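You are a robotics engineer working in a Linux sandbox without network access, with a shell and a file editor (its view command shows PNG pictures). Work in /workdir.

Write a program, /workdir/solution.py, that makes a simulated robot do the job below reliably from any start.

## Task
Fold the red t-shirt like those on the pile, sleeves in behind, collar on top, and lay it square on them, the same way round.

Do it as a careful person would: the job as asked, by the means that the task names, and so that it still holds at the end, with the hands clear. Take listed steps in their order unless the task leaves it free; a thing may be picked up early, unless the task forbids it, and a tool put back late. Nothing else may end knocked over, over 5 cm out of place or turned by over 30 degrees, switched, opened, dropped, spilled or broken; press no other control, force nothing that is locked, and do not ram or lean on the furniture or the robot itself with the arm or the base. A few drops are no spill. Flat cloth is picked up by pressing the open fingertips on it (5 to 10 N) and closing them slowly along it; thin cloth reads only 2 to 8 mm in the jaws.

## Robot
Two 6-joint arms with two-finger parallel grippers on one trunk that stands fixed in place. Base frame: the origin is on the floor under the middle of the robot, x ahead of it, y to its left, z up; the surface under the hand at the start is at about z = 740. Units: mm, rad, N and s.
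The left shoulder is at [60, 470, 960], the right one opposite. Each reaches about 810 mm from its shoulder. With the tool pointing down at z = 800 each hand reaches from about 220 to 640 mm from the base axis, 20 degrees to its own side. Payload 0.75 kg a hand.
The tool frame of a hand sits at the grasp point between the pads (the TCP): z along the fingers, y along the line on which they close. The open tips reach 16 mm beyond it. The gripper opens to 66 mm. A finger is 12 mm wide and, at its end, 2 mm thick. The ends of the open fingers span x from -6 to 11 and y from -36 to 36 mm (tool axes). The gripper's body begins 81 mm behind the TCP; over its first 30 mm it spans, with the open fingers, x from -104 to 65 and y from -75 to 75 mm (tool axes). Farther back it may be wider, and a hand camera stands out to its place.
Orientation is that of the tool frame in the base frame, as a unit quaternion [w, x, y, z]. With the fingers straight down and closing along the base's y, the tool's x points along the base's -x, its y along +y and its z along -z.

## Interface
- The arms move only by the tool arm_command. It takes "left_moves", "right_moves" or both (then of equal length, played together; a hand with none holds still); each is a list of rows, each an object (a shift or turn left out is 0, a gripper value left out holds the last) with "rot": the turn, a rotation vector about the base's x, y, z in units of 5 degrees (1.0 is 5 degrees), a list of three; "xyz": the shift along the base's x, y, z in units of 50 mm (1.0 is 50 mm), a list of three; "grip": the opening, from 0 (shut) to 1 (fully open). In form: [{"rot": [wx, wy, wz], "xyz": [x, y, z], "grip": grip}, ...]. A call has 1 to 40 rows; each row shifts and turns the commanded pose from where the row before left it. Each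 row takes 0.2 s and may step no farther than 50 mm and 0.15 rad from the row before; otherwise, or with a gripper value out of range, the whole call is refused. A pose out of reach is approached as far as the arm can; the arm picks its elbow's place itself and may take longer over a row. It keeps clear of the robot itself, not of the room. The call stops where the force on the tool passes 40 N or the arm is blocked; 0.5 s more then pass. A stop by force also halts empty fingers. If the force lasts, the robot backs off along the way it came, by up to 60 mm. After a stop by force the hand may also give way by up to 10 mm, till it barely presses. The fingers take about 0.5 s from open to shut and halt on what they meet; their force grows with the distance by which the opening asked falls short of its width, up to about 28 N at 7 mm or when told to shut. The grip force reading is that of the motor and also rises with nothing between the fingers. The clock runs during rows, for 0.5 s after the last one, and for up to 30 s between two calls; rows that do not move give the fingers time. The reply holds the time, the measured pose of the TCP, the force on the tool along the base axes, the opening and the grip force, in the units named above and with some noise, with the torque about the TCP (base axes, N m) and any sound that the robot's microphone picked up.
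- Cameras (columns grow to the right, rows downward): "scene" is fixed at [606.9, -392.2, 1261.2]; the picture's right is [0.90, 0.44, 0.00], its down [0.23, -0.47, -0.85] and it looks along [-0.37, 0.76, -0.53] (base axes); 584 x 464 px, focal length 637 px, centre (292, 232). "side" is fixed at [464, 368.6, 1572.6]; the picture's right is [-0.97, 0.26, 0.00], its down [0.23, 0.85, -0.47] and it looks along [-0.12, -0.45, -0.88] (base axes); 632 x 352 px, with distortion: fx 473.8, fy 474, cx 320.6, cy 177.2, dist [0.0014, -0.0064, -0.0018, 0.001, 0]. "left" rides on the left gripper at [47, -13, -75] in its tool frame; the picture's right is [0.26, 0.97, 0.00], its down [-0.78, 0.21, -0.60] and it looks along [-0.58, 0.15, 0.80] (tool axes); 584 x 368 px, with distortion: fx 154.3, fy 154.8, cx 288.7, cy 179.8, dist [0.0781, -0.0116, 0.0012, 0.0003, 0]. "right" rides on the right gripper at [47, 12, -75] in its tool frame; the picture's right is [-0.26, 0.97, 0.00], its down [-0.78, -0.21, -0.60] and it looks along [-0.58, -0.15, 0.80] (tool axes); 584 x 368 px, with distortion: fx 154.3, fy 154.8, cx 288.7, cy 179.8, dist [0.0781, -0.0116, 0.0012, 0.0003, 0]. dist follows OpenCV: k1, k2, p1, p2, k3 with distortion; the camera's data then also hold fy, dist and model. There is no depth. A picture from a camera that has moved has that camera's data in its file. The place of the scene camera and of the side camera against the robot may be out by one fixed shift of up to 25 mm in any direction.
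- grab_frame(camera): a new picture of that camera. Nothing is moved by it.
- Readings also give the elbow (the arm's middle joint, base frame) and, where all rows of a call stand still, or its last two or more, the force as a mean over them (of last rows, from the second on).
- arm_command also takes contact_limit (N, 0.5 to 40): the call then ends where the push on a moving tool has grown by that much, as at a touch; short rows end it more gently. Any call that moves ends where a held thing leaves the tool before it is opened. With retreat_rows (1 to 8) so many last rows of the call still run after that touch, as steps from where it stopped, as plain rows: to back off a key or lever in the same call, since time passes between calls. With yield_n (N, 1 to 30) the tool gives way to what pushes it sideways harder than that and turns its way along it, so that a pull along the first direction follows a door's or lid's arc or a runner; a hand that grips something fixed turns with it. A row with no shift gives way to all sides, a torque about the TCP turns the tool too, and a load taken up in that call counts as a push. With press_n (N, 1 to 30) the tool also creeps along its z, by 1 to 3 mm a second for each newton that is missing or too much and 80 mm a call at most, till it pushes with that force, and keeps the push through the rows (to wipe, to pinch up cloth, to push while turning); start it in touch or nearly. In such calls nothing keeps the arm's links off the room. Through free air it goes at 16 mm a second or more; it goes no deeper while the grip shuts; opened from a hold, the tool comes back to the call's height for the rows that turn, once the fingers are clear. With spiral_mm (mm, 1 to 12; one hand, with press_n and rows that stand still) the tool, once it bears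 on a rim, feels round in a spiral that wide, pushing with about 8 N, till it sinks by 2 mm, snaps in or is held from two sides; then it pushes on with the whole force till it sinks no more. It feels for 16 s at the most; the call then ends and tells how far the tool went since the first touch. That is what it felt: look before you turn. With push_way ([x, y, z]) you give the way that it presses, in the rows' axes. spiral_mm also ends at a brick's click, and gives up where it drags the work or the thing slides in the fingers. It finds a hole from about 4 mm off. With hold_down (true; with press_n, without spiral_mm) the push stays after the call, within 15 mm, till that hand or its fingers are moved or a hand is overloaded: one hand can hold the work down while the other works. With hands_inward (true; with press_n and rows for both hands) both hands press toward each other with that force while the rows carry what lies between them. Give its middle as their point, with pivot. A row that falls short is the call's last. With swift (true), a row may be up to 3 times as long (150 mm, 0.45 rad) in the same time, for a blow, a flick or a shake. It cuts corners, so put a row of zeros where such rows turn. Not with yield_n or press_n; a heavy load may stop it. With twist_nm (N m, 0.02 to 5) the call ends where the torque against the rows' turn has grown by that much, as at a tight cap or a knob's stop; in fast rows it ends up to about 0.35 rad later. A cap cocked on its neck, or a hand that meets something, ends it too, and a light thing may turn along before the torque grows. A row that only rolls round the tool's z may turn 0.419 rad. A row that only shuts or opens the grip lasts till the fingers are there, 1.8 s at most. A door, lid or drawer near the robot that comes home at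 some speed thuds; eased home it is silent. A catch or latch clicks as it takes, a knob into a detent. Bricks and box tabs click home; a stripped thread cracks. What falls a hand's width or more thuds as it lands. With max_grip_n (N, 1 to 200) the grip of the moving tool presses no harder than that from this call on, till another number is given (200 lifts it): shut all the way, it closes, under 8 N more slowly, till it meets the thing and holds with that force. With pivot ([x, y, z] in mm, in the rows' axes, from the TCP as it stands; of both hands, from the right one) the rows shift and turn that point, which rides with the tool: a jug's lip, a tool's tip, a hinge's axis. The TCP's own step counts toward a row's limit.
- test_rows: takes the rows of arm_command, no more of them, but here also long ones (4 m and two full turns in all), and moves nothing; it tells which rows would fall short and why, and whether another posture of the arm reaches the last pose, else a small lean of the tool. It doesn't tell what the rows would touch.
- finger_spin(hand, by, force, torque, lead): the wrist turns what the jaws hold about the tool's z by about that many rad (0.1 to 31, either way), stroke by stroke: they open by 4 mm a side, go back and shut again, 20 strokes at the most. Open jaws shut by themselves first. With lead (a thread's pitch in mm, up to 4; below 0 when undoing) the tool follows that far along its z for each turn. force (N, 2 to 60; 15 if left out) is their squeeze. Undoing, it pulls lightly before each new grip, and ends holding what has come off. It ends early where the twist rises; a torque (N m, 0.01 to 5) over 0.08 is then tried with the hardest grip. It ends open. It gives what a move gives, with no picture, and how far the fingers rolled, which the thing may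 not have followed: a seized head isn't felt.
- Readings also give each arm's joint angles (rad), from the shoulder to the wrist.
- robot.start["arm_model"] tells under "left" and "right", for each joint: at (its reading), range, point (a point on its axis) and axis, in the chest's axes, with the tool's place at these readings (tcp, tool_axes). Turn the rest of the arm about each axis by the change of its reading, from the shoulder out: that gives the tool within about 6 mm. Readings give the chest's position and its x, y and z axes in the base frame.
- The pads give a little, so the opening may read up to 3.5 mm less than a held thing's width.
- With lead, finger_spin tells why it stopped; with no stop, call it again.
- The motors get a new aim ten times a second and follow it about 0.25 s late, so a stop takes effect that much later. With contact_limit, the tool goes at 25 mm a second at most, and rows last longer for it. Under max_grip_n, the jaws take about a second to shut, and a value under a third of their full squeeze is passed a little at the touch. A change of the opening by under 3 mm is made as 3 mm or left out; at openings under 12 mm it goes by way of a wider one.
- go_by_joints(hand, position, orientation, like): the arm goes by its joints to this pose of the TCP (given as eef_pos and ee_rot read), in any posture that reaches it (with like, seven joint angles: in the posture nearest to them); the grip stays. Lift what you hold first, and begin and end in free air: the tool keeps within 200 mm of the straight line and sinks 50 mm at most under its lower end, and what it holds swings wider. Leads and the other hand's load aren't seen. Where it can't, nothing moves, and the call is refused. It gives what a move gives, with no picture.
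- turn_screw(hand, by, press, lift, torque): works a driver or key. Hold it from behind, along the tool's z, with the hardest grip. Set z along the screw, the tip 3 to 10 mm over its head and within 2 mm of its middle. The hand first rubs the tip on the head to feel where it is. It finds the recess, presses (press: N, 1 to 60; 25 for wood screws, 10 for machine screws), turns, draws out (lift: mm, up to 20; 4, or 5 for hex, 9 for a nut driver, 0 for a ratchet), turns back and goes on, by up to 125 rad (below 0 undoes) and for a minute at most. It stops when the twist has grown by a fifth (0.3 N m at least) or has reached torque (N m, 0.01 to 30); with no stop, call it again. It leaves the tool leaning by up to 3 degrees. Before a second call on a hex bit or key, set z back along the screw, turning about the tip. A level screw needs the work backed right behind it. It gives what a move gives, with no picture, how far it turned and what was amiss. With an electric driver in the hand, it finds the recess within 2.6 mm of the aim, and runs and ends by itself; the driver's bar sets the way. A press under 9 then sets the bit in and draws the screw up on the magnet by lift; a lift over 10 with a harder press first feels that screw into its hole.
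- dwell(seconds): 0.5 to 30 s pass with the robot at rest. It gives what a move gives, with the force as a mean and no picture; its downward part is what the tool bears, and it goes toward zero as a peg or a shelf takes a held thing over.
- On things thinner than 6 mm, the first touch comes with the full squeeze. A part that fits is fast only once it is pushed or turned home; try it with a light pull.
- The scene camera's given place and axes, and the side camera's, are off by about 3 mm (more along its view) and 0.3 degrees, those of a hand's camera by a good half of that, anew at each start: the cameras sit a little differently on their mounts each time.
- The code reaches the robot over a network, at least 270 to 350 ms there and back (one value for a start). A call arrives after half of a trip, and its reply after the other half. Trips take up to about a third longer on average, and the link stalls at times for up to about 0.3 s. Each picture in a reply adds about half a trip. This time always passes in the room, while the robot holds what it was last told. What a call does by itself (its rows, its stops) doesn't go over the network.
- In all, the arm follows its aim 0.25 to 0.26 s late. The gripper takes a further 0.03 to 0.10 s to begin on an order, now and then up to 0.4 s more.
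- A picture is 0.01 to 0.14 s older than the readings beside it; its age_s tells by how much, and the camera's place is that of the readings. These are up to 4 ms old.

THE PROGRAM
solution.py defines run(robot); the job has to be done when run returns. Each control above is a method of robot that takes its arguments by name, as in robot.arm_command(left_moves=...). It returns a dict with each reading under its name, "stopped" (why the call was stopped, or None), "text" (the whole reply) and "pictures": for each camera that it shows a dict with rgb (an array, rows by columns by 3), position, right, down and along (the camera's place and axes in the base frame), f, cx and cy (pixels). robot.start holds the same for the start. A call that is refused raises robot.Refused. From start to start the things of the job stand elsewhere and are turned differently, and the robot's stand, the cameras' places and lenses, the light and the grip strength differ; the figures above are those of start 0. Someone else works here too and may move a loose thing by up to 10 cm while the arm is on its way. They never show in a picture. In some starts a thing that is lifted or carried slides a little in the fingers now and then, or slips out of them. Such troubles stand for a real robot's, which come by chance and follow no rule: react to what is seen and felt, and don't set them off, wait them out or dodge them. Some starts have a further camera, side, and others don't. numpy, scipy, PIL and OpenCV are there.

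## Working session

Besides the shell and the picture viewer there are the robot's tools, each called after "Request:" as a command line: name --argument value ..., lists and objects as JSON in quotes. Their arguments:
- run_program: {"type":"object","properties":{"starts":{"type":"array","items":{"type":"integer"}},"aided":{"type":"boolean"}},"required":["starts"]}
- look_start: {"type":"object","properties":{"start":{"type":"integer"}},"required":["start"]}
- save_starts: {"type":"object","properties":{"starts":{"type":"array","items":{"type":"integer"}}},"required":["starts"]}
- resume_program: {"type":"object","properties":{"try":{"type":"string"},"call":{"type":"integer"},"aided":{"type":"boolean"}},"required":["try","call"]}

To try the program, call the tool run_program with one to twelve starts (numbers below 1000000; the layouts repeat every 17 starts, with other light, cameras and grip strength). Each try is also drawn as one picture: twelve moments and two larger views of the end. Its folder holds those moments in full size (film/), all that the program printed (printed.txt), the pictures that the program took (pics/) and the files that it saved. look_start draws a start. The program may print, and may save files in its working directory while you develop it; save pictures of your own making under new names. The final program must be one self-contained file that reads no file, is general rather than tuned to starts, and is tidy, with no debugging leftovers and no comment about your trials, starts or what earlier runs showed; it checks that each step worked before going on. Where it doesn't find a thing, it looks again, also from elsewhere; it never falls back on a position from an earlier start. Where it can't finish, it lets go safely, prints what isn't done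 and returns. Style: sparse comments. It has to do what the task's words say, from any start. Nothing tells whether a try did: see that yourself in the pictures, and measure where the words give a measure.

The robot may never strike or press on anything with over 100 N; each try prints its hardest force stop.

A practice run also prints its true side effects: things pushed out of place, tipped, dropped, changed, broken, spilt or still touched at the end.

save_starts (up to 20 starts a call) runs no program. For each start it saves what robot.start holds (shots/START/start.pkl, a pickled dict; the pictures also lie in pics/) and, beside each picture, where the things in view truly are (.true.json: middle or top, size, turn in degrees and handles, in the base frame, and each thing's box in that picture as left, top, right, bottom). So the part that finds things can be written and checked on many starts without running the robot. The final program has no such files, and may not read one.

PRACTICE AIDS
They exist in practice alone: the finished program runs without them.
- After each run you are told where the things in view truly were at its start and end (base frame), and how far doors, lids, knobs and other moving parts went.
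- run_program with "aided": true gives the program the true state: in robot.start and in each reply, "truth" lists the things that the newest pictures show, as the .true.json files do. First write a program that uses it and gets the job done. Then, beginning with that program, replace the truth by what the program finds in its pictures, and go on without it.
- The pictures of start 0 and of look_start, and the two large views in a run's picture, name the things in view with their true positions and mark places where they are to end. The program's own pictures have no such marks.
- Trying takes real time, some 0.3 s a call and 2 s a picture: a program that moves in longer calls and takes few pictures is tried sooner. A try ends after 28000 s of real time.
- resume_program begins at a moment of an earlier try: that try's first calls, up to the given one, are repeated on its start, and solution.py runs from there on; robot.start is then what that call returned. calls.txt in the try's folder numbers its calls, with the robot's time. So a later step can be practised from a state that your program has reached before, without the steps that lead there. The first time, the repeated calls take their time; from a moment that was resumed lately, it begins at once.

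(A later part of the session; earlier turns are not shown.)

View /workdir/start0/pics/000_scene.png

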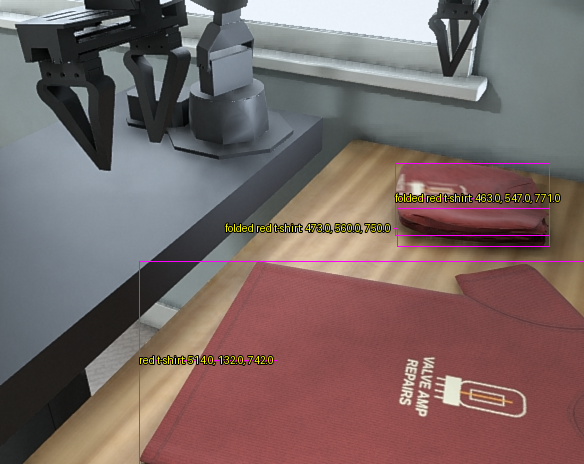

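View /workdir/start0/pics/000_side.png

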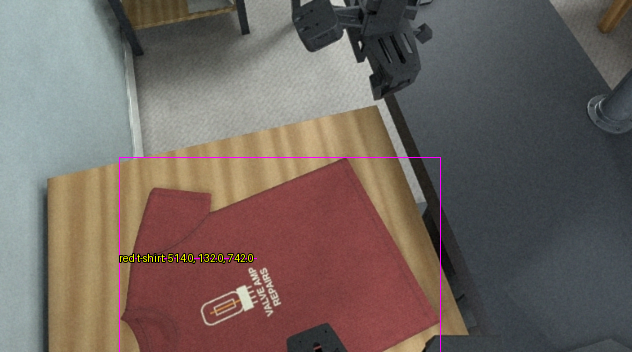

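```bash
cd /workdir; for d in runs/020_start* runs/021_start*; do echo == $d; grep -v "^  " $d/log.txt | grep -v pressed | cut -c1-170; done; cat shots/0/pics/000_scene.true.json | head -c 2500
```

```text
== runs/020_start14
LAYOUT 14 {} cams ['scene', 'right', 'left', 'side']
PILES start {'top': array([491., 593.,   2., 771.]), 'bot': array([500., 598.,  -1., 750.])}
PILES drag {'top': array([490., 563.,   5., 771.]), 'bot': array([500., 587.,   1., 750.])}
PILES drag u {'top': array([523., 567.,   7., 771.]), 'bot': array([533., 593.,   3., 750.])}
== runs/020_start2
LAYOUT 2 {} cams ['scene', 'right', 'left', 'side']
PILES start {'top': array([375., 581.,   7., 771.]), 'bot': array([387., 590.,   4., 750.])}
PILES drag {'top': array([379., 547.,   8., 771.]), 'bot': array([386., 581.,   5., 750.])}
PILES drag u {'top': array([412., 553.,   8., 771.]), 'bot': array([418., 587.,   5., 750.])}
== runs/020_start4
LAYOUT 4 {} cams ['scene', 'right', 'left', 'side']
PILES start {'top': array([417., 566.,  -3., 771.]), 'bot': array([426., 566.,  -6., 750.])}
PILES drag {'top': array([414., 532.,  -4., 771.]), 'bot': array([423., 554.,  -7., 750.])}
PILES drag u {'top': array([450., 534.,  -4., 771.]), 'bot': array([458., 555.,  -6., 750.])}
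== runs/020_start7
LAYOUT 7 {} cams ['scene', 'right', 'left', 'side']
PILES start {'top': array([450., 574.,  -2., 771.]), 'bot': array([459., 576.,  -4., 750.])}
PILES drag {'top': array([447., 541.,   0., 771.]), 'bot': array([453., 558.,  -2., 750.])}
PILES drag u {'top': array([483., 544.,   0., 771.]), 'bot': array([490., 560.,  -3., 750.])}
== runs/021_start1
LAYOUT 1 {} cams ['scene', 'right', 'left', 'side']
PILES start ('top', [402.0, 564.0, 12.0, 771.0]) ('bot', [413.0, 577.0, 9.0, 750.0]) [-11. -13.   3.  21.]
PILES drag -v ('top', [415.0, 511.0, 14.0, 771.0]) ('bot', [425.0, 525.0, 11.0, 750.0]) [-10. -14.   3.  21.]
PILES drag -v ('top', [425.0, 459.0, 16.0, 771.0]) ('bot', [435.0, 475.0, 12.0, 750.0]) [-10. -16.   4.  21.]
PILES drag +v ('top', [400.0, 553.0, 15.0, 771.0]) ('bot', [410.0, 568.0, 12.0, 750.0]) [-10. -15.   3.  21.]
PILES drag +u ('top', [470.0, 568.0, 14.0, 771.0]) ('bot', [481.0, 583.0, 11.0, 750.0]) [-11. -15.   3.  21.]
PILES drag -u ('top', [397.0, 553.0, 17.0, 771.0]) ('bot', [410.0, 569.0, 13.0, 750.0]) [-13. -16.   4.  21.]
== runs/021_start14
LAYOUT 14 {} cams ['scene', 'right', 'left', 'side']
PILES start ('top', [491.0, 593.0, 2.0, 771.0]) ('bot', [500.0, 598.0, -1.0, 750.0]) [-9. -5.  3. 21.]
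PILES drag -v ('top', [490.0, 542.0, 6.0, 771.0]) ('bot', [500.0, 570.0, 1.0, 750.0]) [-10. -28.   5.  21.]
PILES drag -v ('top', [489.0, 490.0, 7.0, 771.0]) ('bot', [500.0, 520.0, 2.0, 750.0]) [-11. -30.   5.  21.]
PILES drag +v ('top', [481.0, 584.0, 5.0, 771.0]) ('bot', [489.0, 592.0, 0.0, 750.0]) [-8. -8.  5. 21.]
PILES drag +u ('top', [555.0, 587.0, 6.0, 771.0]) ('bot', [560.0, 596.0, 1.0, 750.0]) [-5. -9.  5. 21.]
PILES drag -u ('top', [479.0, 584.0, 4.0, 771.0]) ('bot', [483.0, 592.0, 0.0, 750.0]) [-4. -8.  4. 21.]
== runs/021_start2
LAYOUT 2 {} cams ['scene', 'right', 'left', 'side']
PILES start ('top', [375.0, 581.0, 7.0, 771.0]) ('bot', [387.0, 590.0, 4.0, 750.0]) [-12.  -9.   3.  21.]
PILES drag -v ('top', [381.0, 528.0, 8.0, 771.0]) ('bot', [391.0, 556.0, 5.0, 750.0]) [-10. -28.   3.  21.]
PILES drag -v ('top', [383.0, 476.0, 7.0, 771.0]) ('bot', [394.0, 503.0, 4.0, 750.0]) [-11. -27.   3.  21.]
PILES drag +v ('top', [368.0, 571.0, 7.0, 771.0]) ('bot', [378.0, 597.0, 4.0, 750.0]) [-10. -26.   3.  21.]
PILES drag +u ('top', [439.0, 580.0, 7.0, 771.0]) ('bot', [449.0, 607.0, 4.0, 750.0]) [-10. -27.   3.  21.]
PILES drag -u ('top', [362.0, 571.0, 6.0, 771.0]) ('bot', [374.0, 597.0, 3.0, 750.0]) [-12. -26.   3.  21.]
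== runs/021_start3
LAYOUT 3 {} cams ['scene', 'right', 'left', 'side']
PILES start ('top', [411.0, 574.0, 1.0, 771.0]) ('bot', [420.0, 577.0, -2.0, 750.0]) [-9. -3.  3. 21.]
PILES drag -v ('top', [411.0, 519.0, 0.0, 771.0]) ('bot', [420.0, 524.0, -2.0, 750.0]) [-9. -5.  2. 21.]
PILES drag -v ('top', [412.0, 469.0, -1.0, 771.0]) ('bot', [421.0, 474.0, -3.0, 750.0]) [-9. -5.  2. 21.]
PILES drag +v ('top', [409.0, 565.0, -1.0, 771.0]) ('bot', [419.0, 568.0, -3.0, 750.0]) [-10.  -3.   2.  21.]
PILES drag +u ('top', [483.0, 567.0, -1.0, 771.0]) ('bot', [493.0, 570.0, -3.0, 750.0]) [-10.  -3.   2.  21.]
PILES drag -u ('top', [409.0, 565.0, -4.0, 771.0]) ('bot', [420.0, 566.0, -5.0, 750.0]) [-11.  -1.   1.  21.]
== runs/021_start4
LAYOUT 4 {} cams ['scene', 'right', 'left', 'side']
PILES start ('top', [417.0, 566.0, -3.0, 771.0]) ('bot', [426.0, 566.0, -6.0, 750.0]) [-9.  0.  3. 21.]
PILES drag -v ('top', [413.0, 513.0, -4.0, 771.0]) ('bot', [423.0, 551.0, -7.0, 750.0]) [-10. -38.   3.  21.]
PILES drag -v ('top', [411.0, 461.0, -5.0, 771.0]) ('bot', [422.0, 499.0, -8.0, 750.0]) [-11. -38.   3.  21.]
PILES drag +v ('top', [414.0, 554.0, -6.0, 771.0]) ('bot', [427.0, 590.0, -9.0, 750.0]) [-13. -36.   3.  21.]
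PILES drag +u ('top', [488.0, 552.0, -6.0, 771.0]) ('bot', [501.0, 589.0, -9.0, 750.0]) [-13. -37.   3.  21.]
PILES drag -u ('top', [412.0, 556.0, -8.0, 771.0]) ('bot', [481.0, 589.0, -9.0, 750.0]) [-69. -33.   1.  21.]
== runs/021_start7
LAYOUT 7 {} cams ['scene', 'right', 'left', 'side']
PILES start ('top', [450.0, 574.0, -2.0, 771.0]) ('bot', [459.0, 576.0, -4.0, 750.0]) [-9. -2.  2. 21.]
PILES drag -v ('top', [446.0, 521.0, 0.0, 771.0]) ('bot', [455.0, 525.0, -3.0, 750.0]) [-9. -4.  3. 21.]
PILES drag -v ('top', [446.0, 469.0, 1.0, 771.0]) ('bot', [454.0, 475.0, -1.0, 750.0]) [-8. -6.  2. 21.]
PILES drag +v ('top', [447.0, 566.0, -1.0, 771.0]) ('bot', [455.0, 569.0, -4.0, 750.0]) [-8. -3.  3. 21.]
PILES drag +u ('top', [520.0, 564.0, -1.0, 771.0]) ('bot', [529.0, 568.0, -3.0, 750.0]) [-9. -4.  2. 21.]
PILES drag -u ('top', [444.0, 567.0, -2.0, 771.0]) ('bot', [460.0, 570.0, -5.0, 750.0]) [-16.  -3.   3.  21.]
== runs/021_start8
LAYOUT 8 {} cams ['scene', 'right', 'left', 'side']
PILES start ('top', [398.0, 556.0, 1.0, 771.0]) ('bot', [407.0, 560.0, -1.0, 750.0]) [-9. -4.  2. 21.]
PILES drag -v ('top', [399.0, 506.0, 7.0, 771.0]) ('bot', [412.0, 523.0, 3.0, 750.0]) [-13. -17.   4.  21.]
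PILES drag -v ('top', [396.0, 454.0, 8.0, 771.0]) ('bot', [408.0, 473.0, 5.0, 750.0]) [-12. -19.   3.  21.]
PILES drag +v ('top', [389.0, 553.0, 7.0, 771.0]) ('bot', [402.0, 570.0, 3.0, 750.0]) [-13. -17.   4.  21.]
PILES drag +u ('top', [462.0, 554.0, 7.0, 771.0]) ('bot', [473.0, 572.0, 4.0, 750.0]) [-11. -18.   3.  21.]
PILES drag -u ('top', [386.0, 552.0, 3.0, 771.0]) ('bot', [397.0, 566.0, 0.0, 750.0]) [-11. -14.   3.  21.]
== runs/021_start9
LAYOUT 9 {} cams ['scene', 'right', 'left', 'side']
PILES start ('top', [388.0, 559.0, 1.0, 771.0]) ('bot', [397.0, 563.0, -1.0, 750.0]) [-9. -4.  2. 21.]
PILES drag -v ('top', [386.0, 503.0, 5.0, 771.0]) ('bot', [397.0, 515.0, 2.0, 750.0]) [-11. -12.   3.  21.]
PILES drag -v ('top', [382.0, 447.0, 7.0, 771.0]) ('bot', [394.0, 461.0, 4.0, 750.0]) [-12. -14.   3.  21.]
PILES drag +v ('top', [374.0, 545.0, 2.0, 771.0]) ('bot', [384.0, 554.0, -1.0, 750.0]) [-10.  -9.   3.  21.]
PILES drag +u ('top', [446.0, 546.0, 3.0, 771.0]) ('bot', [442.0, 555.0, -1.0, 750.0]) [ 4. -9.  4. 21.]
PILES drag -u ('top', [368.0, 545.0, 2.0, 771.0]) ('bot', [376.0, 553.0, -1.0, 750.0]) [-8. -8.  3. 21.]
{"time_s": 0.0, "things": [{"name": "red t-shirt", "centre": [514.0, 132.0, 742.0], "corners": [[226.0, 266.0, 742.0], [290.0, -93.0, 743.0], [687.0, -117.0, 743.0], [591.0, 424.0, 743.0]], "top_z": 747.0, "own_corners": [[226.0, 266.0, 742.0], [290.0, -93.0, 743.0], [687.0, -117.0, 743.0], [591.0, 424.0, 743.0]], "lies_open": 1.0, "neck": [735.0, 170.0, 742.0], "box": [139, 261, 584, 464]}, {"name": "folded red t-shirt", "centre": [463.0, 547.0, 771.0], "size": [215.0, 244.0, 21.0], "yaw": -72.0, "tilt": 0, "foot_top_z": [761.0, 781.0], "box": [395, 163, 549, 235]}, {"name": "folded red t-shirt", "centre": [473.0, 560.0, 750.0], "size": [215.0, 244.0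, 21.0], "yaw": -74.0, "tilt": 0, "foot_top_z": [738.0, 762.0], "box": [397, 208, 549, 246]}]}
```

```bash
cd /workdir; grep -H "gone" runs/*/log.txt | awk '{ if ($3 > 150) print }' | head -20; echo; grep -l -i "left the\|slip\|leaves" runs/*/log.txt | head -30; grep -h -i "left the\|slip\|leaves" runs/*/log.txt | cut -c1-260 | head -30; ls runs/019_start0; cat runs/019_start0/log.txt | cut -c1-230 | head -90
```

```text
runs/013_start0/log.txt:  gone 216 39567
runs/013_start0/log.txt:  gone 334 35203
runs/013_start12/log.txt:  gone 241 50698
runs/013_start2/log.txt:  gone 206 62358
runs/013_start3/log.txt:  gone 197 67196
runs/013_start3/log.txt:  gone 220 37044
runs/013_start4/log.txt:  gone 192 66544
runs/013_start4/log.txt:  gone 155 23286
runs/013_start5/log.txt:  gone 151 60837
runs/013_start5/log.txt:  gone 181 40905
runs/013_start6/log.txt:  gone 262 43466
runs/015_start0/log.txt:  gone 316 39251
runs/015_start0/log.txt:  gone 366 35477
runs/015_start11/log.txt:  gone 190 47634
runs/015_start12/log.txt:  gone 201 50173
runs/015_start2/log.txt:  gone 183 61507
runs/015_start3/log.txt:  gone 192 66611
runs/015_start4/log.txt:  gone 171 65451
runs/015_start5/log.txt:  gone 254 57937
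runs/015_start6/log.txt:  gone 280 42576

runs/010_start8/log.txt
runs/011_start8/log.txt
runs/012_start1/log.txt
runs/012_start12/log.txt
runs/013_start1/log.txt
runs/013_start11/log.txt
runs/013_start2/log.txt
runs/013_start3/log.txt
runs/013_start5/log.txt
runs/013_start6/log.txt
runs/013_start8/log.txt
runs/014_start8/log.txt
runs/015_start12/log.txt
runs/015_start5/log.txt
runs/015_start7/log.txt
runs/015_start9/log.txt
runs/017_start11/log.txt
runs/017_start12/log.txt
runs/017_start3/log.txt
runs/017_start6/log.txt
runs/017_start7/log.txt
runs/017_start8/log.txt
runs/018_start4/log.txt
runs/019_start7/log.txt
  pinch        t=113.1 real=932 stopped in row 4 (right hand): the held thing left the tool; the commanded pose is now the measured one | l [400.7  80.  763.1] e[ 0.6 -2.3 13.1] Fz 4.2 w 10.5 4.1 | r [409.3 -35.1 761.4] e[ 3.2 -0.  11.4] Fz 5.0 w 9.4 3.4
  pinch        t=112.1 real=899 stopped in row 4 (left hand): the held thing left the tool; the commanded pose is now the measured one | l [475.8 111.2 763.9] e[ 2.4 -0.1 13.9] Fz 3.7 w 10.9 2.9 | r [470.4  16.3 761.9] e[-0.6 -0.1 11.9] Fz 2.0 w 9.8 2.7
  pinch        t=117.9 real=888 stopped in row 4 (right hand): the held thing left the tool; the commanded pose is now the measured one | l [462.3 108.4 751.7] e[2.9 1.6 1.7] Fz 4.4 w 12.0 4.4 | r [455.5  17.3 758.3] e[-0.9 -4.   8.3] Fz 4.4 w 11.6 2.1
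  pinch        t=121.2 real=1039 stopped in row 4 (left hand): the held thing left the tool; the commanded pose is now the measured one | l [478.4 108.2 757.5] e[ 1.9 -2.   7.5] Fz 2.8 w 11.7 3.9 | r [479.8  16.6 755.8] e[-0.7 -0.8  5.8] Fz 3.4 w 12.6 0.5
  pinch        t=119.7 real=1145 stopped in row 11 (right hand): the held thing left the tool; the commanded pose is now the measured one | l [463.8 109.9 751.5] e[4.  2.  4.7] Fz 5.0 w 13.4 0.1 | r [455.7  23.9 758.1] e[-0.2  0.5 11.3] Fz 3.7 w 10.8 1.9
  pinch        t=41.9 real=370 stopped in row 19 (left hand): the held thing left the tool; the commanded pose is now the measured one | l [352.6 291.3 758.4] e[ 0.9 -0.  13.2] Fz 7.4 w 5.6 2.3 | r [ 353.3 -133.4  757.1] e[ 1.6  1.3 11.9] Fz 6.1 w 3.8 9.4
  pinch        t=68.0 real=745 stopped in row 12 (right hand): the held thing left the tool; the commanded pose is now the measured one | l [477.9 295.2 758.2] e[ 0.4 -0.6 11.4] Fz 5.4 w 4.8 2.6 | r [ 481.4 -130.6  758.8] e[ 0.9 -0.3 12. ] Fz 5.4 w 5.0 0.3
  pinch        t=68.9 real=770 stopped in row 11 (right hand): the held thing left the tool; the commanded pose is now the measured one | l [484.9 289.9 758. ] e[ 1.   0.5 11.2] Fz 5.1 w 11.4 0.4 | r [ 480.6 -139.4  758.7] e[ 1.8 -2.7 11.9] Fz 4.9 w 11.8 0.0
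  pinch        t=72.2 real=794 stopped in row 12 (right hand): the held thing left the tool; the commanded pose is now the measured one | l [486.6 296.4 757.4] e[ 0.1  1.  10.6] Fz 2.7 w 3.8 19.4 | r [ 483.3 -132.9  758.4] e[ 0.2 -2.2 11.6] Fz 5.3 w 5.5 1.2
  pinch        t=67.8 real=791 stopped in row 12 (left hand): the held thing left the tool; the commanded pose is now the measured one | l [487.8 287.4 757.4] e[ 1.4  0.9 10.6] Fz 5.4 w 4.9 1.6 | r [ 481.5 -142.   758.6] e[ 0.7 -2.4 11.8] Fz 6.4 w 5.2 3.4
  pinch        t=39.5 real=374 stopped in row 11 (right hand): the held thing left the tool; the commanded pose is now the measured one | l [344.4 285.4 759. ] e[ 1.4  1.5 12.2] Fz 6.4 w 11.7 0.1 | r [ 357.1 -142.8  758. ] e[ 0.1 -0.9 11.2] Fz 6.2 w 11.3 0.9
  pinch        t=67.7 real=721 stopped in row 12 (right hand): the held thing left the tool; the commanded pose is now the measured one | l [491.5 287.4 758.9] e[ 1.1 -2.1 12.1] Fz 4.9 w 4.7 2.7 | r [ 502.  -132.2  758.4] e[ 1.9  4.3 11.6] Fz 4.2 w 5.1 1.5
TEXT {'left_moves': 16, 'right_moves': 16, 'press_n': 6, 'push_way': [0, 0, -1]} clock: 121.6 | left_eef_pos: [467.0, 112.1, 763.6] | left_ee_rot: [0.148, 0.71, -0.676, 0.134] | left_ft_force: [-1.0, 0.0, 3.8] | left_torque: [0.0, -0.05, -0.01] | left_gripper_
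  pinch        t=121.6 real=611 stopped in row 11 (right hand): the held thing left the tool; the commanded pose is now the measured one | l [467.  112.1 763.6] e[-4.4 -2.3 16.8] Fz 3.8 w 13.3 0.2 | r [473.   19.7 761.1] e[-5.1  0.8 14.3] Fz 2.8 w 8.6 3.3
  pinch        t=120.1 real=930 stopped in row 10 (right hand): the held thing left the tool; the commanded pose is now the measured one | l [468.8  96.3 755.9] e[ 3.9 -5.4  6.7] Fz 1.2 w 6.6 14.5 | r [469.5  37.5 754.5] e[2.8 5.8 5.3] Fz 2.3 w 6.3 13.7
  pinch        t=128.0 real=1016 stopped in row 9 (left hand): the held thing left the tool; the commanded pose is now the measured one | l [468.7  91.  754.5] e[ 2.5 -6.1  5.3] Fz 3.9 w 10.7 4.2 | r [462.1  33.8 759.2] e[ 2.4  6.4 10. ] Fz 2.0 w 9.9 3.1
  pinch        t=42.5 real=279 stopped in row 8 (left hand): the held thing left the tool; the commanded pose is now the measured one | l [354.7 283.2 759.2] e[-1.8 -1.3  9.6] Fz 6.0 w 6.2 0.7 | r [ 371.1 -139.5  758.8] e[2.1 2.  9.2] Fz 4.8 w 6.6 1.1
  pinch        t=128.1 real=995 stopped in row 9 (left hand): the held thing left the tool; the commanded pose is now the measured one | l [465.4  93.4 755.1] e[ 2.  -5.5  5.9] Fz 3.3 w 11.8 3.2 | r [458.6  34.3 755.8] e[1.1 5.1 6.6] Fz 1.9 w 11.8 2.3
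  pinch        t=130.1 real=1040 stopped in row 3 (right hand): the held thing left the tool; the commanded pose is now the measured one | l [468.2  90.7 754.9] e[ 2.8 -2.7  1.2] Fz 5.0 w 6.8 9.2 | r [461.4  36.9 755.7] e[2.8 2.6 1.3] Fz 3.8 w 5.5 20.7
  pinch        t=67.6 real=856 stopped in row 8 (left hand): the held thing left the tool; the commanded pose is now the measured one | l [493.3 292.7 758.6] e[ 3.4 -0.1  9. ] Fz 4.1 w 6.5 0.4 | r [ 492.7 -129.3  757.5] e[3.3 3.9 7.9] Fz 3.2 w 7.2 0.4
  pinch        t=115.6 real=1233 stopped in row 10 (right hand): the held thing left the tool; the commanded pose is now the measured one | l [479.3  92.7 755.1] e[ 4.3 -5.9  5.9] Fz 2.1 w 10.2 3.2 | r [478.2  43.  753.6] e[2.1 6.4 4.4] Fz 1.7 w 11.4 0.0
  pinch        t=113.9 real=1225 stopped in row 9 (left hand): the held thing left the tool; the commanded pose is now the measured one | l [467.3  87.4 756.9] e[ 4.1 -5.9  7.7] Fz 4.5 w 11.0 3.5 | r [463.8  38.1 759.3] e[ 3.7  6.7 10.1] Fz 2.8 w 12.9 0.5
  pinch        t=116.0 real=1282 stopped in row 3 (left hand): the held thing left the tool; the commanded pose is now the measured one | l [469.9  85.9 757. ] e[ 2.6 -1.5  1.5] Fz 3.3 w 4.9 33.2 | r [466.1  40.5 759.2] e[2.3 2.4 1.3] Fz 3.9 w 7.2 16.8
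  pinch        t=109.6 real=1169 stopped in row 10 (left hand): the held thing left the tool; the commanded pose is now the measured one | l [465.7  80.7 753.3] e[ 4.  -7.2  4.1] Fz 1.6 w 11.2 0.4 | r [460.4  31.9 761.3] e[ 1.4  6.  12.1] Fz 2.2 w 7.0 10.9
  pinch        t=110.6 real=1189 stopped in row 1 (left hand): the held thing left the tool; the commanded pose is now the measured one | l [465.8  80.8 753.3] e[0.1 0.1 1.4] Fz 3.0 w 5.9 20.0 | r [460.6  31.9 761.4] e[0.2 0.  1.5] Fz 2.2 w 7.0 10.9
  pinch        t=113.8 real=1243 stopped in row 10 (left hand): the held thing left the tool; the commanded pose is now the measured one | l [478.   89.6 759.7] e[ 4.  -4.4 10.5] Fz 3.4 w 6.6 2.1 | r [471.4  38.  758.6] e[2.5 5.8 9.4] Fz 3.1 w 6.6 13.4
  pinch        t=118.7 real=1335 stopped in row 10 (left hand): the held thing left the tool; the commanded pose is now the measured one | l [475.   87.9 764.2] e[ 4.2 -3.9 15. ] Fz 2.4 w 10.9 0.1 | r [470.3  35.7 759.8] e[ 4.1  5.7 10.6] Fz 2.6 w 7.0 0.3
  pinch        t=114.8 real=842 stopped in row 9 (right hand): the held thing left the tool; the commanded pose is now the measured one | l [464.6  91.2 760.6] e[ 5.8 -3.6 11.4] Fz 4.0 w 12.2 2.9 | r [463.   40.8 761.9] e[ 4.3  8.  12.7] Fz 3.9 w 13.7 0.6
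  pinch        t=68.6 real=633 stopped in row 8 (right hand): the held thing left the tool; the commanded pose is now the measured one | l [466.4 281.3 759. ] e[ 3.3 -2.7  9.4] Fz 4.1 w 7.0 0.3 | r [ 474.6 -139.9  758.3] e[2.4 2.  8.7] Fz 4.9 w 7.8 1.0
calls.txt
film
film.png
log.txt
m00_f0.png
m01_f0.png
m02_f1.png
m03_f2.png
m04_f2.png
m05_f3.png
m06_end.png
m07_end.png
pics
printed.txt
solution.py
LAYOUT 0 {} cams ['scene', 'right', 'left', 'side']
  shoot        t=4.3 real=4  | l [ 421.5  563.6 1169.1] e[ 1.5 -1.4  4.1] Fz -5.4 w 0.0 20.9 | r [ 405.1 -250.6 1125.1] e[ 5.1 -0.6 -4.9] Fz -0.7 w 0.0 21.2
  shoot        t=8.7 real=13  | l [ 436.5  425.6 1123.3] e[ 6.5  5.6 -6.7] Fz 2.1 w 0.0 20.5 | r [ 404.9 -250.7 1125.9] e[ 4.9 -0.7 -4.1] Fz -0.7 w 0.0 21.9
SHIRT survey 0 [492.5 130.2   9.6   0.  100.  100.  100.  100.  100.  100. ] [0.99, 0.97, 11.25]  table [ 179.4  873.8 -196.2  749.3   -0.6]
  TRUTH {'name': 'red t-shirt', 'centre': [514.0, 132.0, 742.0], 'corners': [[226.0, 266.0, 742.0], [290.0, -93.0, 743.0], [687.0, -117.0, 743.0], [591.0, 424.0, 743.0]], 'top_z': 747.0, 'own_corners': [[226.0, 266.0, 742.0], [290
  TRUTH {'name': 'folded red t-shirt', 'centre': [463.0, 547.0, 771.0], 'yaw': -72.0}
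  TRUTH {'name': 'folded red t-shirt', 'centre': [473.0, 560.0, 750.0], 'yaw': -74.0}
PILE [462.  547.2  16.2 222.9 209.5] [0.97, 0.99]
  hover        t=15.1 real=24  | l [606.1 264.1 829. ] e[-6.1  2.1 -1. ] Fz 0.8 w 52.5 0.1 | r [334.8  37.2 833.6] e[-0.2 -5.4  3.6] Fz 0.7 w 52.8 0.2
  gone 0 78202
  slide        t=17.4 real=36  | l [616.2 263.9 758.7] e[4.  1.9 6.7] Fz 6.6 w 52.8 0.4 | r [334.8  46.5 762.6] e[-0.2  3.9 10.6] Fz 9.7 w 52.5 0.0
  slide        t=21.3 real=125  | l [337.6 210.3 758.1] e[9.7 1.2 6.1] Fz 9.1 w 52.1 0.0 | r [508.2 -83.4 761.5] e[-5.5  8.3  9.5] Fz 9.1 w 53.1 1.4
  slide        t=23.1 real=156  | l [327.  213.2 832.9] e[-0.9  4.1 -9.1] Fz -4.2 w 52.5 0.1 | r [505.8 -92.6 814.7] e[ -7.9  -0.9 -27.3] Fz -2.1 w 52.8 0.0
  shoot        t=26.8 real=161  | l [ 435.6  417.3 1132.3] e[ 5.6 -2.7  2.3] Fz -3.5 w 0.0 21.8 | r [ 403.9 -243.7 1122.3] e[ 3.9  6.3 -7.7] Fz 0.6 w 0.0 21.5
SHIRT look 0 [444.8  75.5  91.5   0.  100.  100.  100.  100.  100.  100. ] [0.99, 0.96, 0.0]  table [ 179.4  873.8 -196.2  749.3   -0.6]
  TRUTH {'name': 'red t-shirt', 'centre': [448.0, 93.0, 742.0], 'corners': [[172.0, 209.0, 740.0], [279.0, -165.0, 742.0], [630.0, -160.0, 742.0], [718.0, 226.0, 742.0]], 'top_z': 754.0, 'own_corners': [[279.0, -165.0, 742.0], [63
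  TRUTH {'name': 'folded red t-shirt', 'centre': [463.0, 547.0, 771.0], 'yaw': -72.0}
  TRUTH {'name': 'folded red t-shirt', 'centre': [473.0, 560.0, 750.0], 'yaw': -74.0}
  hover        t=31.9 real=172  | l [346.9 280.3 835.7] e[ 4.3 -0.7  8.7] Fz 2.6 w 46.5 0.0 | r [ 353.9 -143.9  833.2] e[-0.5  1.   6.2] Fz 2.0 w 45.5 0.1
  gone 0 72643
  pinch        t=34.8 real=195  | l [345.5 279.6 758.2] e[ 2.9 -1.4  6.2] Fz 23.7 w 45.9 0.0 | r [ 358.9 -141.9  760.6] e[4.5 3.  8.6] Fz 19.9 w 46.2 0.9
  pinch        t=40.4 real=293  | l [343.2 279.5 757.9] e[ 0.6 -1.5  8.3] Fz 8.7 w 3.6 25.9 | r [ 357.3 -141.6  759.8] e[ 2.9  3.3 10.2] Fz 9.3 w 2.0 28.0
  fold_side    t=43.0 real=343  | l [488.4 288.6 940.7] e[-4.  -0.5 -5.3] Fz -1.5 w 3.6 25.8 | r [ 501.3 -144.   935.8] e[ -3.1   0.7 -10.2] Fz -2.0 w 2.0 28.3
  fold_side    t=46.1 real=400  | l [293.5 288.1 775.3] e[-4.   4.4 -8.7] Fz -3.9 w 3.6 25.5 | r [ 306.7 -154.8  767.5] e[ -2.8  -4.7 -16.5] Fz -2.5 w 2.0 28.6
  let_go       t=47.7 real=419  | l [292.5 288.3 775.9] e[-5.   4.6 -9.1] Fz -4.5 w 25.4 0.0 | r [ 305.8 -155.3  767.9] e[ -3.7  -5.2 -17.1] Fz -2.6 w 26.1 0.1
  let_go       t=49.3 real=432  | l [291.2 288.7 844.1] e[ -6.3   5.  -10.9] Fz -4.6 w 25.4 0.0 | r [ 303.1 -158.4  834.1] e[ -6.4  -8.3 -20.9] Fz -3.3 w 26.1 0.2
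  shoot        t=52.8 real=436  | l [ 429.8  419.7 1128.9] e[-0.2 -0.3 -1.1] Fz -3.0 w 0.0 21.8 | r [ 399.1 -248.8 1116. ] e[ -0.9   1.2 -14. ] Fz -3.0 w 0.0 21.5
SHIRT look 1 [378.4  78.6  93.6   1.1  92.8  94.7  96.2 100.  100.  100. ] [0.99, 0.97, 0.0]  table [ 179.4  873.8 -196.2  749.3   -0.6]
  TRUTH {'name': 'red t-shirt', 'centre': [425.0, 101.0, 747.0], 'corners': [[275.0, 294.0, 759.0], [301.0, -166.0, 748.0], [576.0, -144.0, 742.0], [649.0, 239.0, 743.0]], 'top_z': 768.0, 'own_corners': [[366.0, -159.0, 742.0], [5
  TRUTH {'name': 'folded red t-shirt', 'centre': [463.0, 547.0, 771.0], 'yaw': -72.0}
  TRUTH {'name': 'folded red t-shirt', 'centre': [473.0, 560.0, 750.0], 'yaw': -74.0}
  hover        t=57.8 real=445  | l [458.9 294.5 828.1] e[-0.2  2.4  1.1] Fz 2.6 w 46.2 0.1 | r [ 483.2 -134.9  821.3] e[-2.8 -1.8 -5.7] Fz 1.5 w 46.2 0.1
  gone 0 59059
  pinch        t=59.9 real=452  | l [459.7 291.8 758.7] e[ 0.6 -0.3  6.7] Fz 16.0 w 46.5 1.0 | r [ 488.5 -131.7  762. ] e[ 2.5  1.4 10. ] Fz 12.6 w 46.9 0.7
  pinch        t=64.5 real=516  | l [459.5 290.4 758. ] e[ 0.4 -1.7  8.4] Fz 10.1 w 3.3 22.9 | r [ 489.1 -131.4  760.5] e[ 3.1  1.7 10.9] Fz 8.7 w 2.0 27.8
  fold_side    t=67.1 real=562  | l [324.9 289.4 935.3] e[  0.8   1.9 -10.7] Fz -1.2 w 3.3 22.3 | r [ 352.4 -146.1  929.6] e[  0.9  -0.5 -16.4] Fz -1.2 w 2.0 27.7
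  fold_side    t=69.8 real=601  | l [452.6 296.1 780.8] e[-6.2  0.  -3.2] Fz 0.9 w 3.3 22.9 | r [ 481.4 -139.4  777.7] e[-4.8 -2.3 -6.3] Fz 0.0 w 2.0 28.6
  let_go       t=71.4 real=620  | l [453.7 296.2 780.7] e[-5.1  0.1 -4.3] Fz 1.4 w 26.4 0.1 | r [ 482.4 -139.7  777.3] e[-3.8 -2.6 -7.7] Fz 1.6 w 26.1 0.1
  let_go       t=73.0 real=628  | l [449.2 298.6 833. ] e[ -9.6   2.5 -22. ] Fz -2.8 w 26.4 0.0 | r [ 479.2 -142.5  823. ] e[ -7.   -5.4 -32. ] Fz -2.9 w 26.1 0.0
  shoot        t=76.5 real=632  | l [ 433.7  420.4 1112.4] e[  3.7   0.4 -17.6] Fz -2.6 w 0.0 20.1 | r [ 405.5 -249.1 1110.4] e[  5.5   0.9 -19.6] Fz -2.5 w 0.0 21.6
SHIRT look 2 [388.6  80.3  92.8   2.8  89.7 102.  103.2  87.6  89.2  85.7] [0.98, 0.97, 0.0]  table [ 179.4  873.8 -196.2  749.3   -0.6]
  TRUTH {'name': 'red t-shirt', 'centre': [385.0, 110.0, 751.0], 'corners': [[278.0, 292.0, 741.0], [317.0, -161.0, 742.0], [490.0, -149.0, 753.0], [458.0, 320.0, 769.0]], 'top_z': 780.0, 'own_corners': [[381.0, -141.0, 742.0], [4
  TRUTH {'name': 'folded red t-shirt', 'centre': [463.0, 547.0, 771.0], 'yaw': -72.0}
  TRUTH {'name': 'folded red t-shirt', 'centre': [473.0, 560.0, 750.0], 'yaw': -74.0}
  hover        t=83.7 real=643  | l [378.7 204.9 825.9] e[-4.   4.8 -4.1] Fz 1.2 w 33.0 0.0 | r [392.4 -43.4 825.1] e[-2.2 -3.8 -4.9] Fz 0.4 w 33.0 0.1
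  gone 355 40750
  slide        t=85.9 real=667  | l [386.  195.1 763.4] e[ 3.3 -5.  11.4] Fz 19.6 w 33.7 1.8 | r [396.5 -36.5 763.7] e[ 1.9  3.1 11.7] Fz 11.4 w 32.7 0.0
  slide        t=90.7 real=787  | l [588.2  37.7 761.9] e[ 0.6 -2.6  9.9] Fz 8.3 w 33.0 0.0 | r [354.2  59.2 765.3] e[ 5.8 -0.5 13.3] Fz 9.0 w 33.0 0.0
  slide        t=92.5 real=809  | l [582.8  41.7 809.3] e[ -5.4   4.  -42.6] Fz -1.7 w 33.0 0.0 | r [346.3  56.3 818.2] e[ -7.9  -2.9 -37.1] Fz -2.4 w 33.0 0.1
  shoot        t=98.2 real=815  | l [ 436.2  417.7 1112.4] e[  6.2  -2.3 -17.6] Fz -3.2 w 0.0 22.3 | r [ 398.7 -244.6 1109.1] e[ -1.3   5.4 -20.9] Fz -0.6 w 0.0 21.9
SHIRT look 2 [472.1  45.3  -7.    4.1  90.8  99.2 103.   82.7  87.2  90.4] [0.98, 0.99, 0.0]  table [ 179.4  873.8 -196.2  749.3   -0.6]
  TRUTH {'name': 'red t-shirt', 'centre': [506.0, 44.0, 749.0], 'corners': [[232.0, -10.0, 742.0], [698.0, -68.0, 767.0], [706.0, 118.0, 743.0], [250.0, 163.0, 743.0]], 'top_z': 771.0, 'own_corners': [[257.0, 96.0, 742.0], [263.0,
  TRUTH {'name': 'folded red t-shirt', 'centre': [463.0, 547.0, 771.0], 'yaw': -72.0}
  TRUTH {'name': 'folded red t-shirt', 'centre': [473.0, 560.0, 750.0], 'yaw': -74.0}
  hover        t=106.5 real=829  | l [476.9  98.1 820.6] e[-3.6  1.4 -6.4] Fz 1.2 w 60.1 0.1 | r [462.    3.4 814.6] e[ -7.2  -1.9 -12.4] Fz 0.6 w 59.7 0.1
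  gone 16 42899
  pinch        t=108.6 real=842  | l [483.   93.1 759.2] e[ 2.5 -3.6  7.2] Fz 8.8 w 60.1 0.0 | r [472.6  14.1 769.4] e[ 3.4  8.8 17.4] Fz 10.0 w 59.7 0.3
  pinch        t=117.4 real=996  | l [485.9  91.3 758.6] e[ 5.4 -5.4  9.4] Fz 7.3 w 6.9 8.9 | r [472.5  12.8 766.1] e[ 3.3  7.5 16.9] Fz 9.1 w 6.3 4.7
  fold_across  t=121.6 real=1070  | l [360.8  58.  790.4] e[-1.2  2.  -1.6] Fz 2.5 w 6.3 7.4 | r [361.  -43.  791.1] e[-1.  -3.  -0.9] Fz 1.6 w 5.6 3.7
  let_go       t=127.9 real=1161  | l [358.9  58.6 787.5] e[-3.1  2.6 -5.5] Fz 1.5 w 26.4 0.2 | r [359.4 -44.5 788.5] e[-2.6 -4.5 -4.5] Fz 0.9 w 25.7 0.0
  let_go       t=129.5 real=1187  | l [354.1  64.3 833.1] e[ -7.9   8.3 -29.9] Fz -3.3 w 26.4 0.1 | r [356.6 -48.7 836. ] e[ -5.4  -8.7 -27. ] Fz -3.7 w 25.7 0.0
  shoot        t=136.2 real=1196  | l [ 427.9  421.8 1122. ] e[-2.1  1.8 -8. ] Fz -3.0 w 0.0 20.3 | r [ 402.8 -250.6 1114.9] e[  2.8  -0.6 -15.1] Fz -1.1 w 0.0 21.8
SHIRT look 3 [332.7 -10.4   5.3 245.1 103.4 109.4 104.6  72.8  84.   89.4] [0.99, 1.0, 0.0]  table [ 179.4  873.8 -196.2  749.3   -0.6]
  TRUTH {'name': 'red t-shirt', 'centre': [446.0, 11.0, 758.0], 'corners': [[341.0, 100.0, 765.0], [364.0, -86.0, 762.0], [582.0, -77.0, 750.0], [541.0, 132.0, 744.0]], 'top_z': 792.0, 'own_corners': [[541.0, 39.0, 747.0], [507.0,
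  TRUTH {'name': 'folded red t-shirt', 'centre': [463.0, 547.0, 771.0], 'yaw': -72.0}
  TRUTH {'name': 'folded red t-shirt', 'centre': [473.0, 560.0, 750.0], 'yaw': -74.0}
  shoot        t=141.4 real=1208  | l [ 433.9  559.7 1157.4] e[ 1.9 -2.5 -7.6] Fz -4.1 w 0.0 19.8
PILE [462.2 547.3  16.7 223.4 208.8] [0.97, 0.98]
  hover        t=146.6 real=1215  | l [333.6   8.4 846. ] e[ -0.4   4.5 -10.3] Fz 1.5 w 66.0 0.1
  gone 0 30714
  scoop        t=148.7 real=1221  | l [335.    4.7 781. ] e[1.  0.8 1.7] Fz 2.3 w 66.0 0.0
  scoop        t=152.0 real=1249  | l [359.3   2.2 778.7] e[-6.7 -3.6 -0.6] Fz 2.7 w 66.0 0.0
  scoop        t=155.0 real=1291  | l [360.5   7.1 775.6] e[ 7.7  2.1 -3.5] Fz -0.4 w 9.6 27.7
  lay_on_pile  t=157.7 real=1340  | l [ 469.7   10.6 1018.3] e[ 5.5 -0.9 -6.3] Fz -3.8 w 9.6 28.4
  TRUTH {'name': 'red t-shirt', 'centre': [482.0, 2.0, 923.0], 'corners': [[402.0, 73.0, 980.0], [425.0, -66.0, 994.0], [575.0, -79.0, 840.0], [524.0, 79.0, 814.0]], 'top_z': 1041.0, 'own_corners': [[499.0, -2.0, 816.0], [473.0, -
  lay_on_pile  t=162.8 real=1416  | l [ 631.8  606.8 1007.4] e[ 12.1  -0.4 -22.2] Fz 0.1 w 9.6 28.4
  lay_on_pile  t=166.1 real=1464  | l [363.2 526.2 828.4] e[10.4 -0.7  6.6] Fz 3.5 w 9.2 28.6
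  lay_on_pile  t=168.6 real=1493  | l [336.6 520.2 884.8] e[ 1.2 -1.5 -6. ] Fz -4.0 w 36.0 0.1
  shoot        t=172.0 real=1498  | l [ 438.6  563.1 1166.2] e[6.4 0.8 1.2] Fz -5.0 w 0.0 21.7
  trace_end over [ 7.1  7.1 10.8 -7.8] stray 18.5
  TRUTH {'name': 'red t-shirt', 'centre': [442.0, 557.0, 801.0], 'corners': [[336.0, 606.0, 793.0], [371.0, 450.0, 779.0], [583.0, 492.0, 800.0], [532.0, 681.0, 800.0]], 'top_z': 836.0, 'own_corners': [[534.0, 599.0, 794.0], [498.
  TRUTH {'name': 'folded red t-shirt', 'centre': [463.0, 547.0, 771.0], 'yaw': -72.0}
  TRUTH {'name': 'folded red t-shirt', 'centre': [473.0, 560.0, 750.0], 'yaw': -74.0}
  pat          t=177.6 real=1507  | l [531.6 567.7 877.8] e[2.4 0.3 0.8] Fz 1.2 w 20.1 0.0
  pat          t=179.4 real=1516  | l [533.8 567.7 806.3] e[4.6 0.3 4.3] Fz 2.7 w 20.1 0.1
  pat          t=187.2 real=1618  | l [533.  566.4 803.6] e[ 3.8 -1.   1.6] Fz 3.6 w 65.0 0.1
  pat          t=189.1 real=1641  | l [468.6 549.  865.5] e[  1.6   0.3 -11.5] Fz -1.0 w 20.1 0.1
  pat          t=190.9 real=1657  | l [473.8 549.8 809.8] e[6.8 1.1 7.8] Fz 7.9 w 20.5 0.1
  pat          t=193.2 real=1701  | l [475.4 545.5 809.5] e[ 8.4 -3.2  7.5] Fz 7.0 w 65.0 0.0
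  pat          t=195.0 real=1727  | l [402.4 526.4 871.9] e[ 7.2 -0.7 -5.1] Fz -1.6 w 19.5 0.0
```

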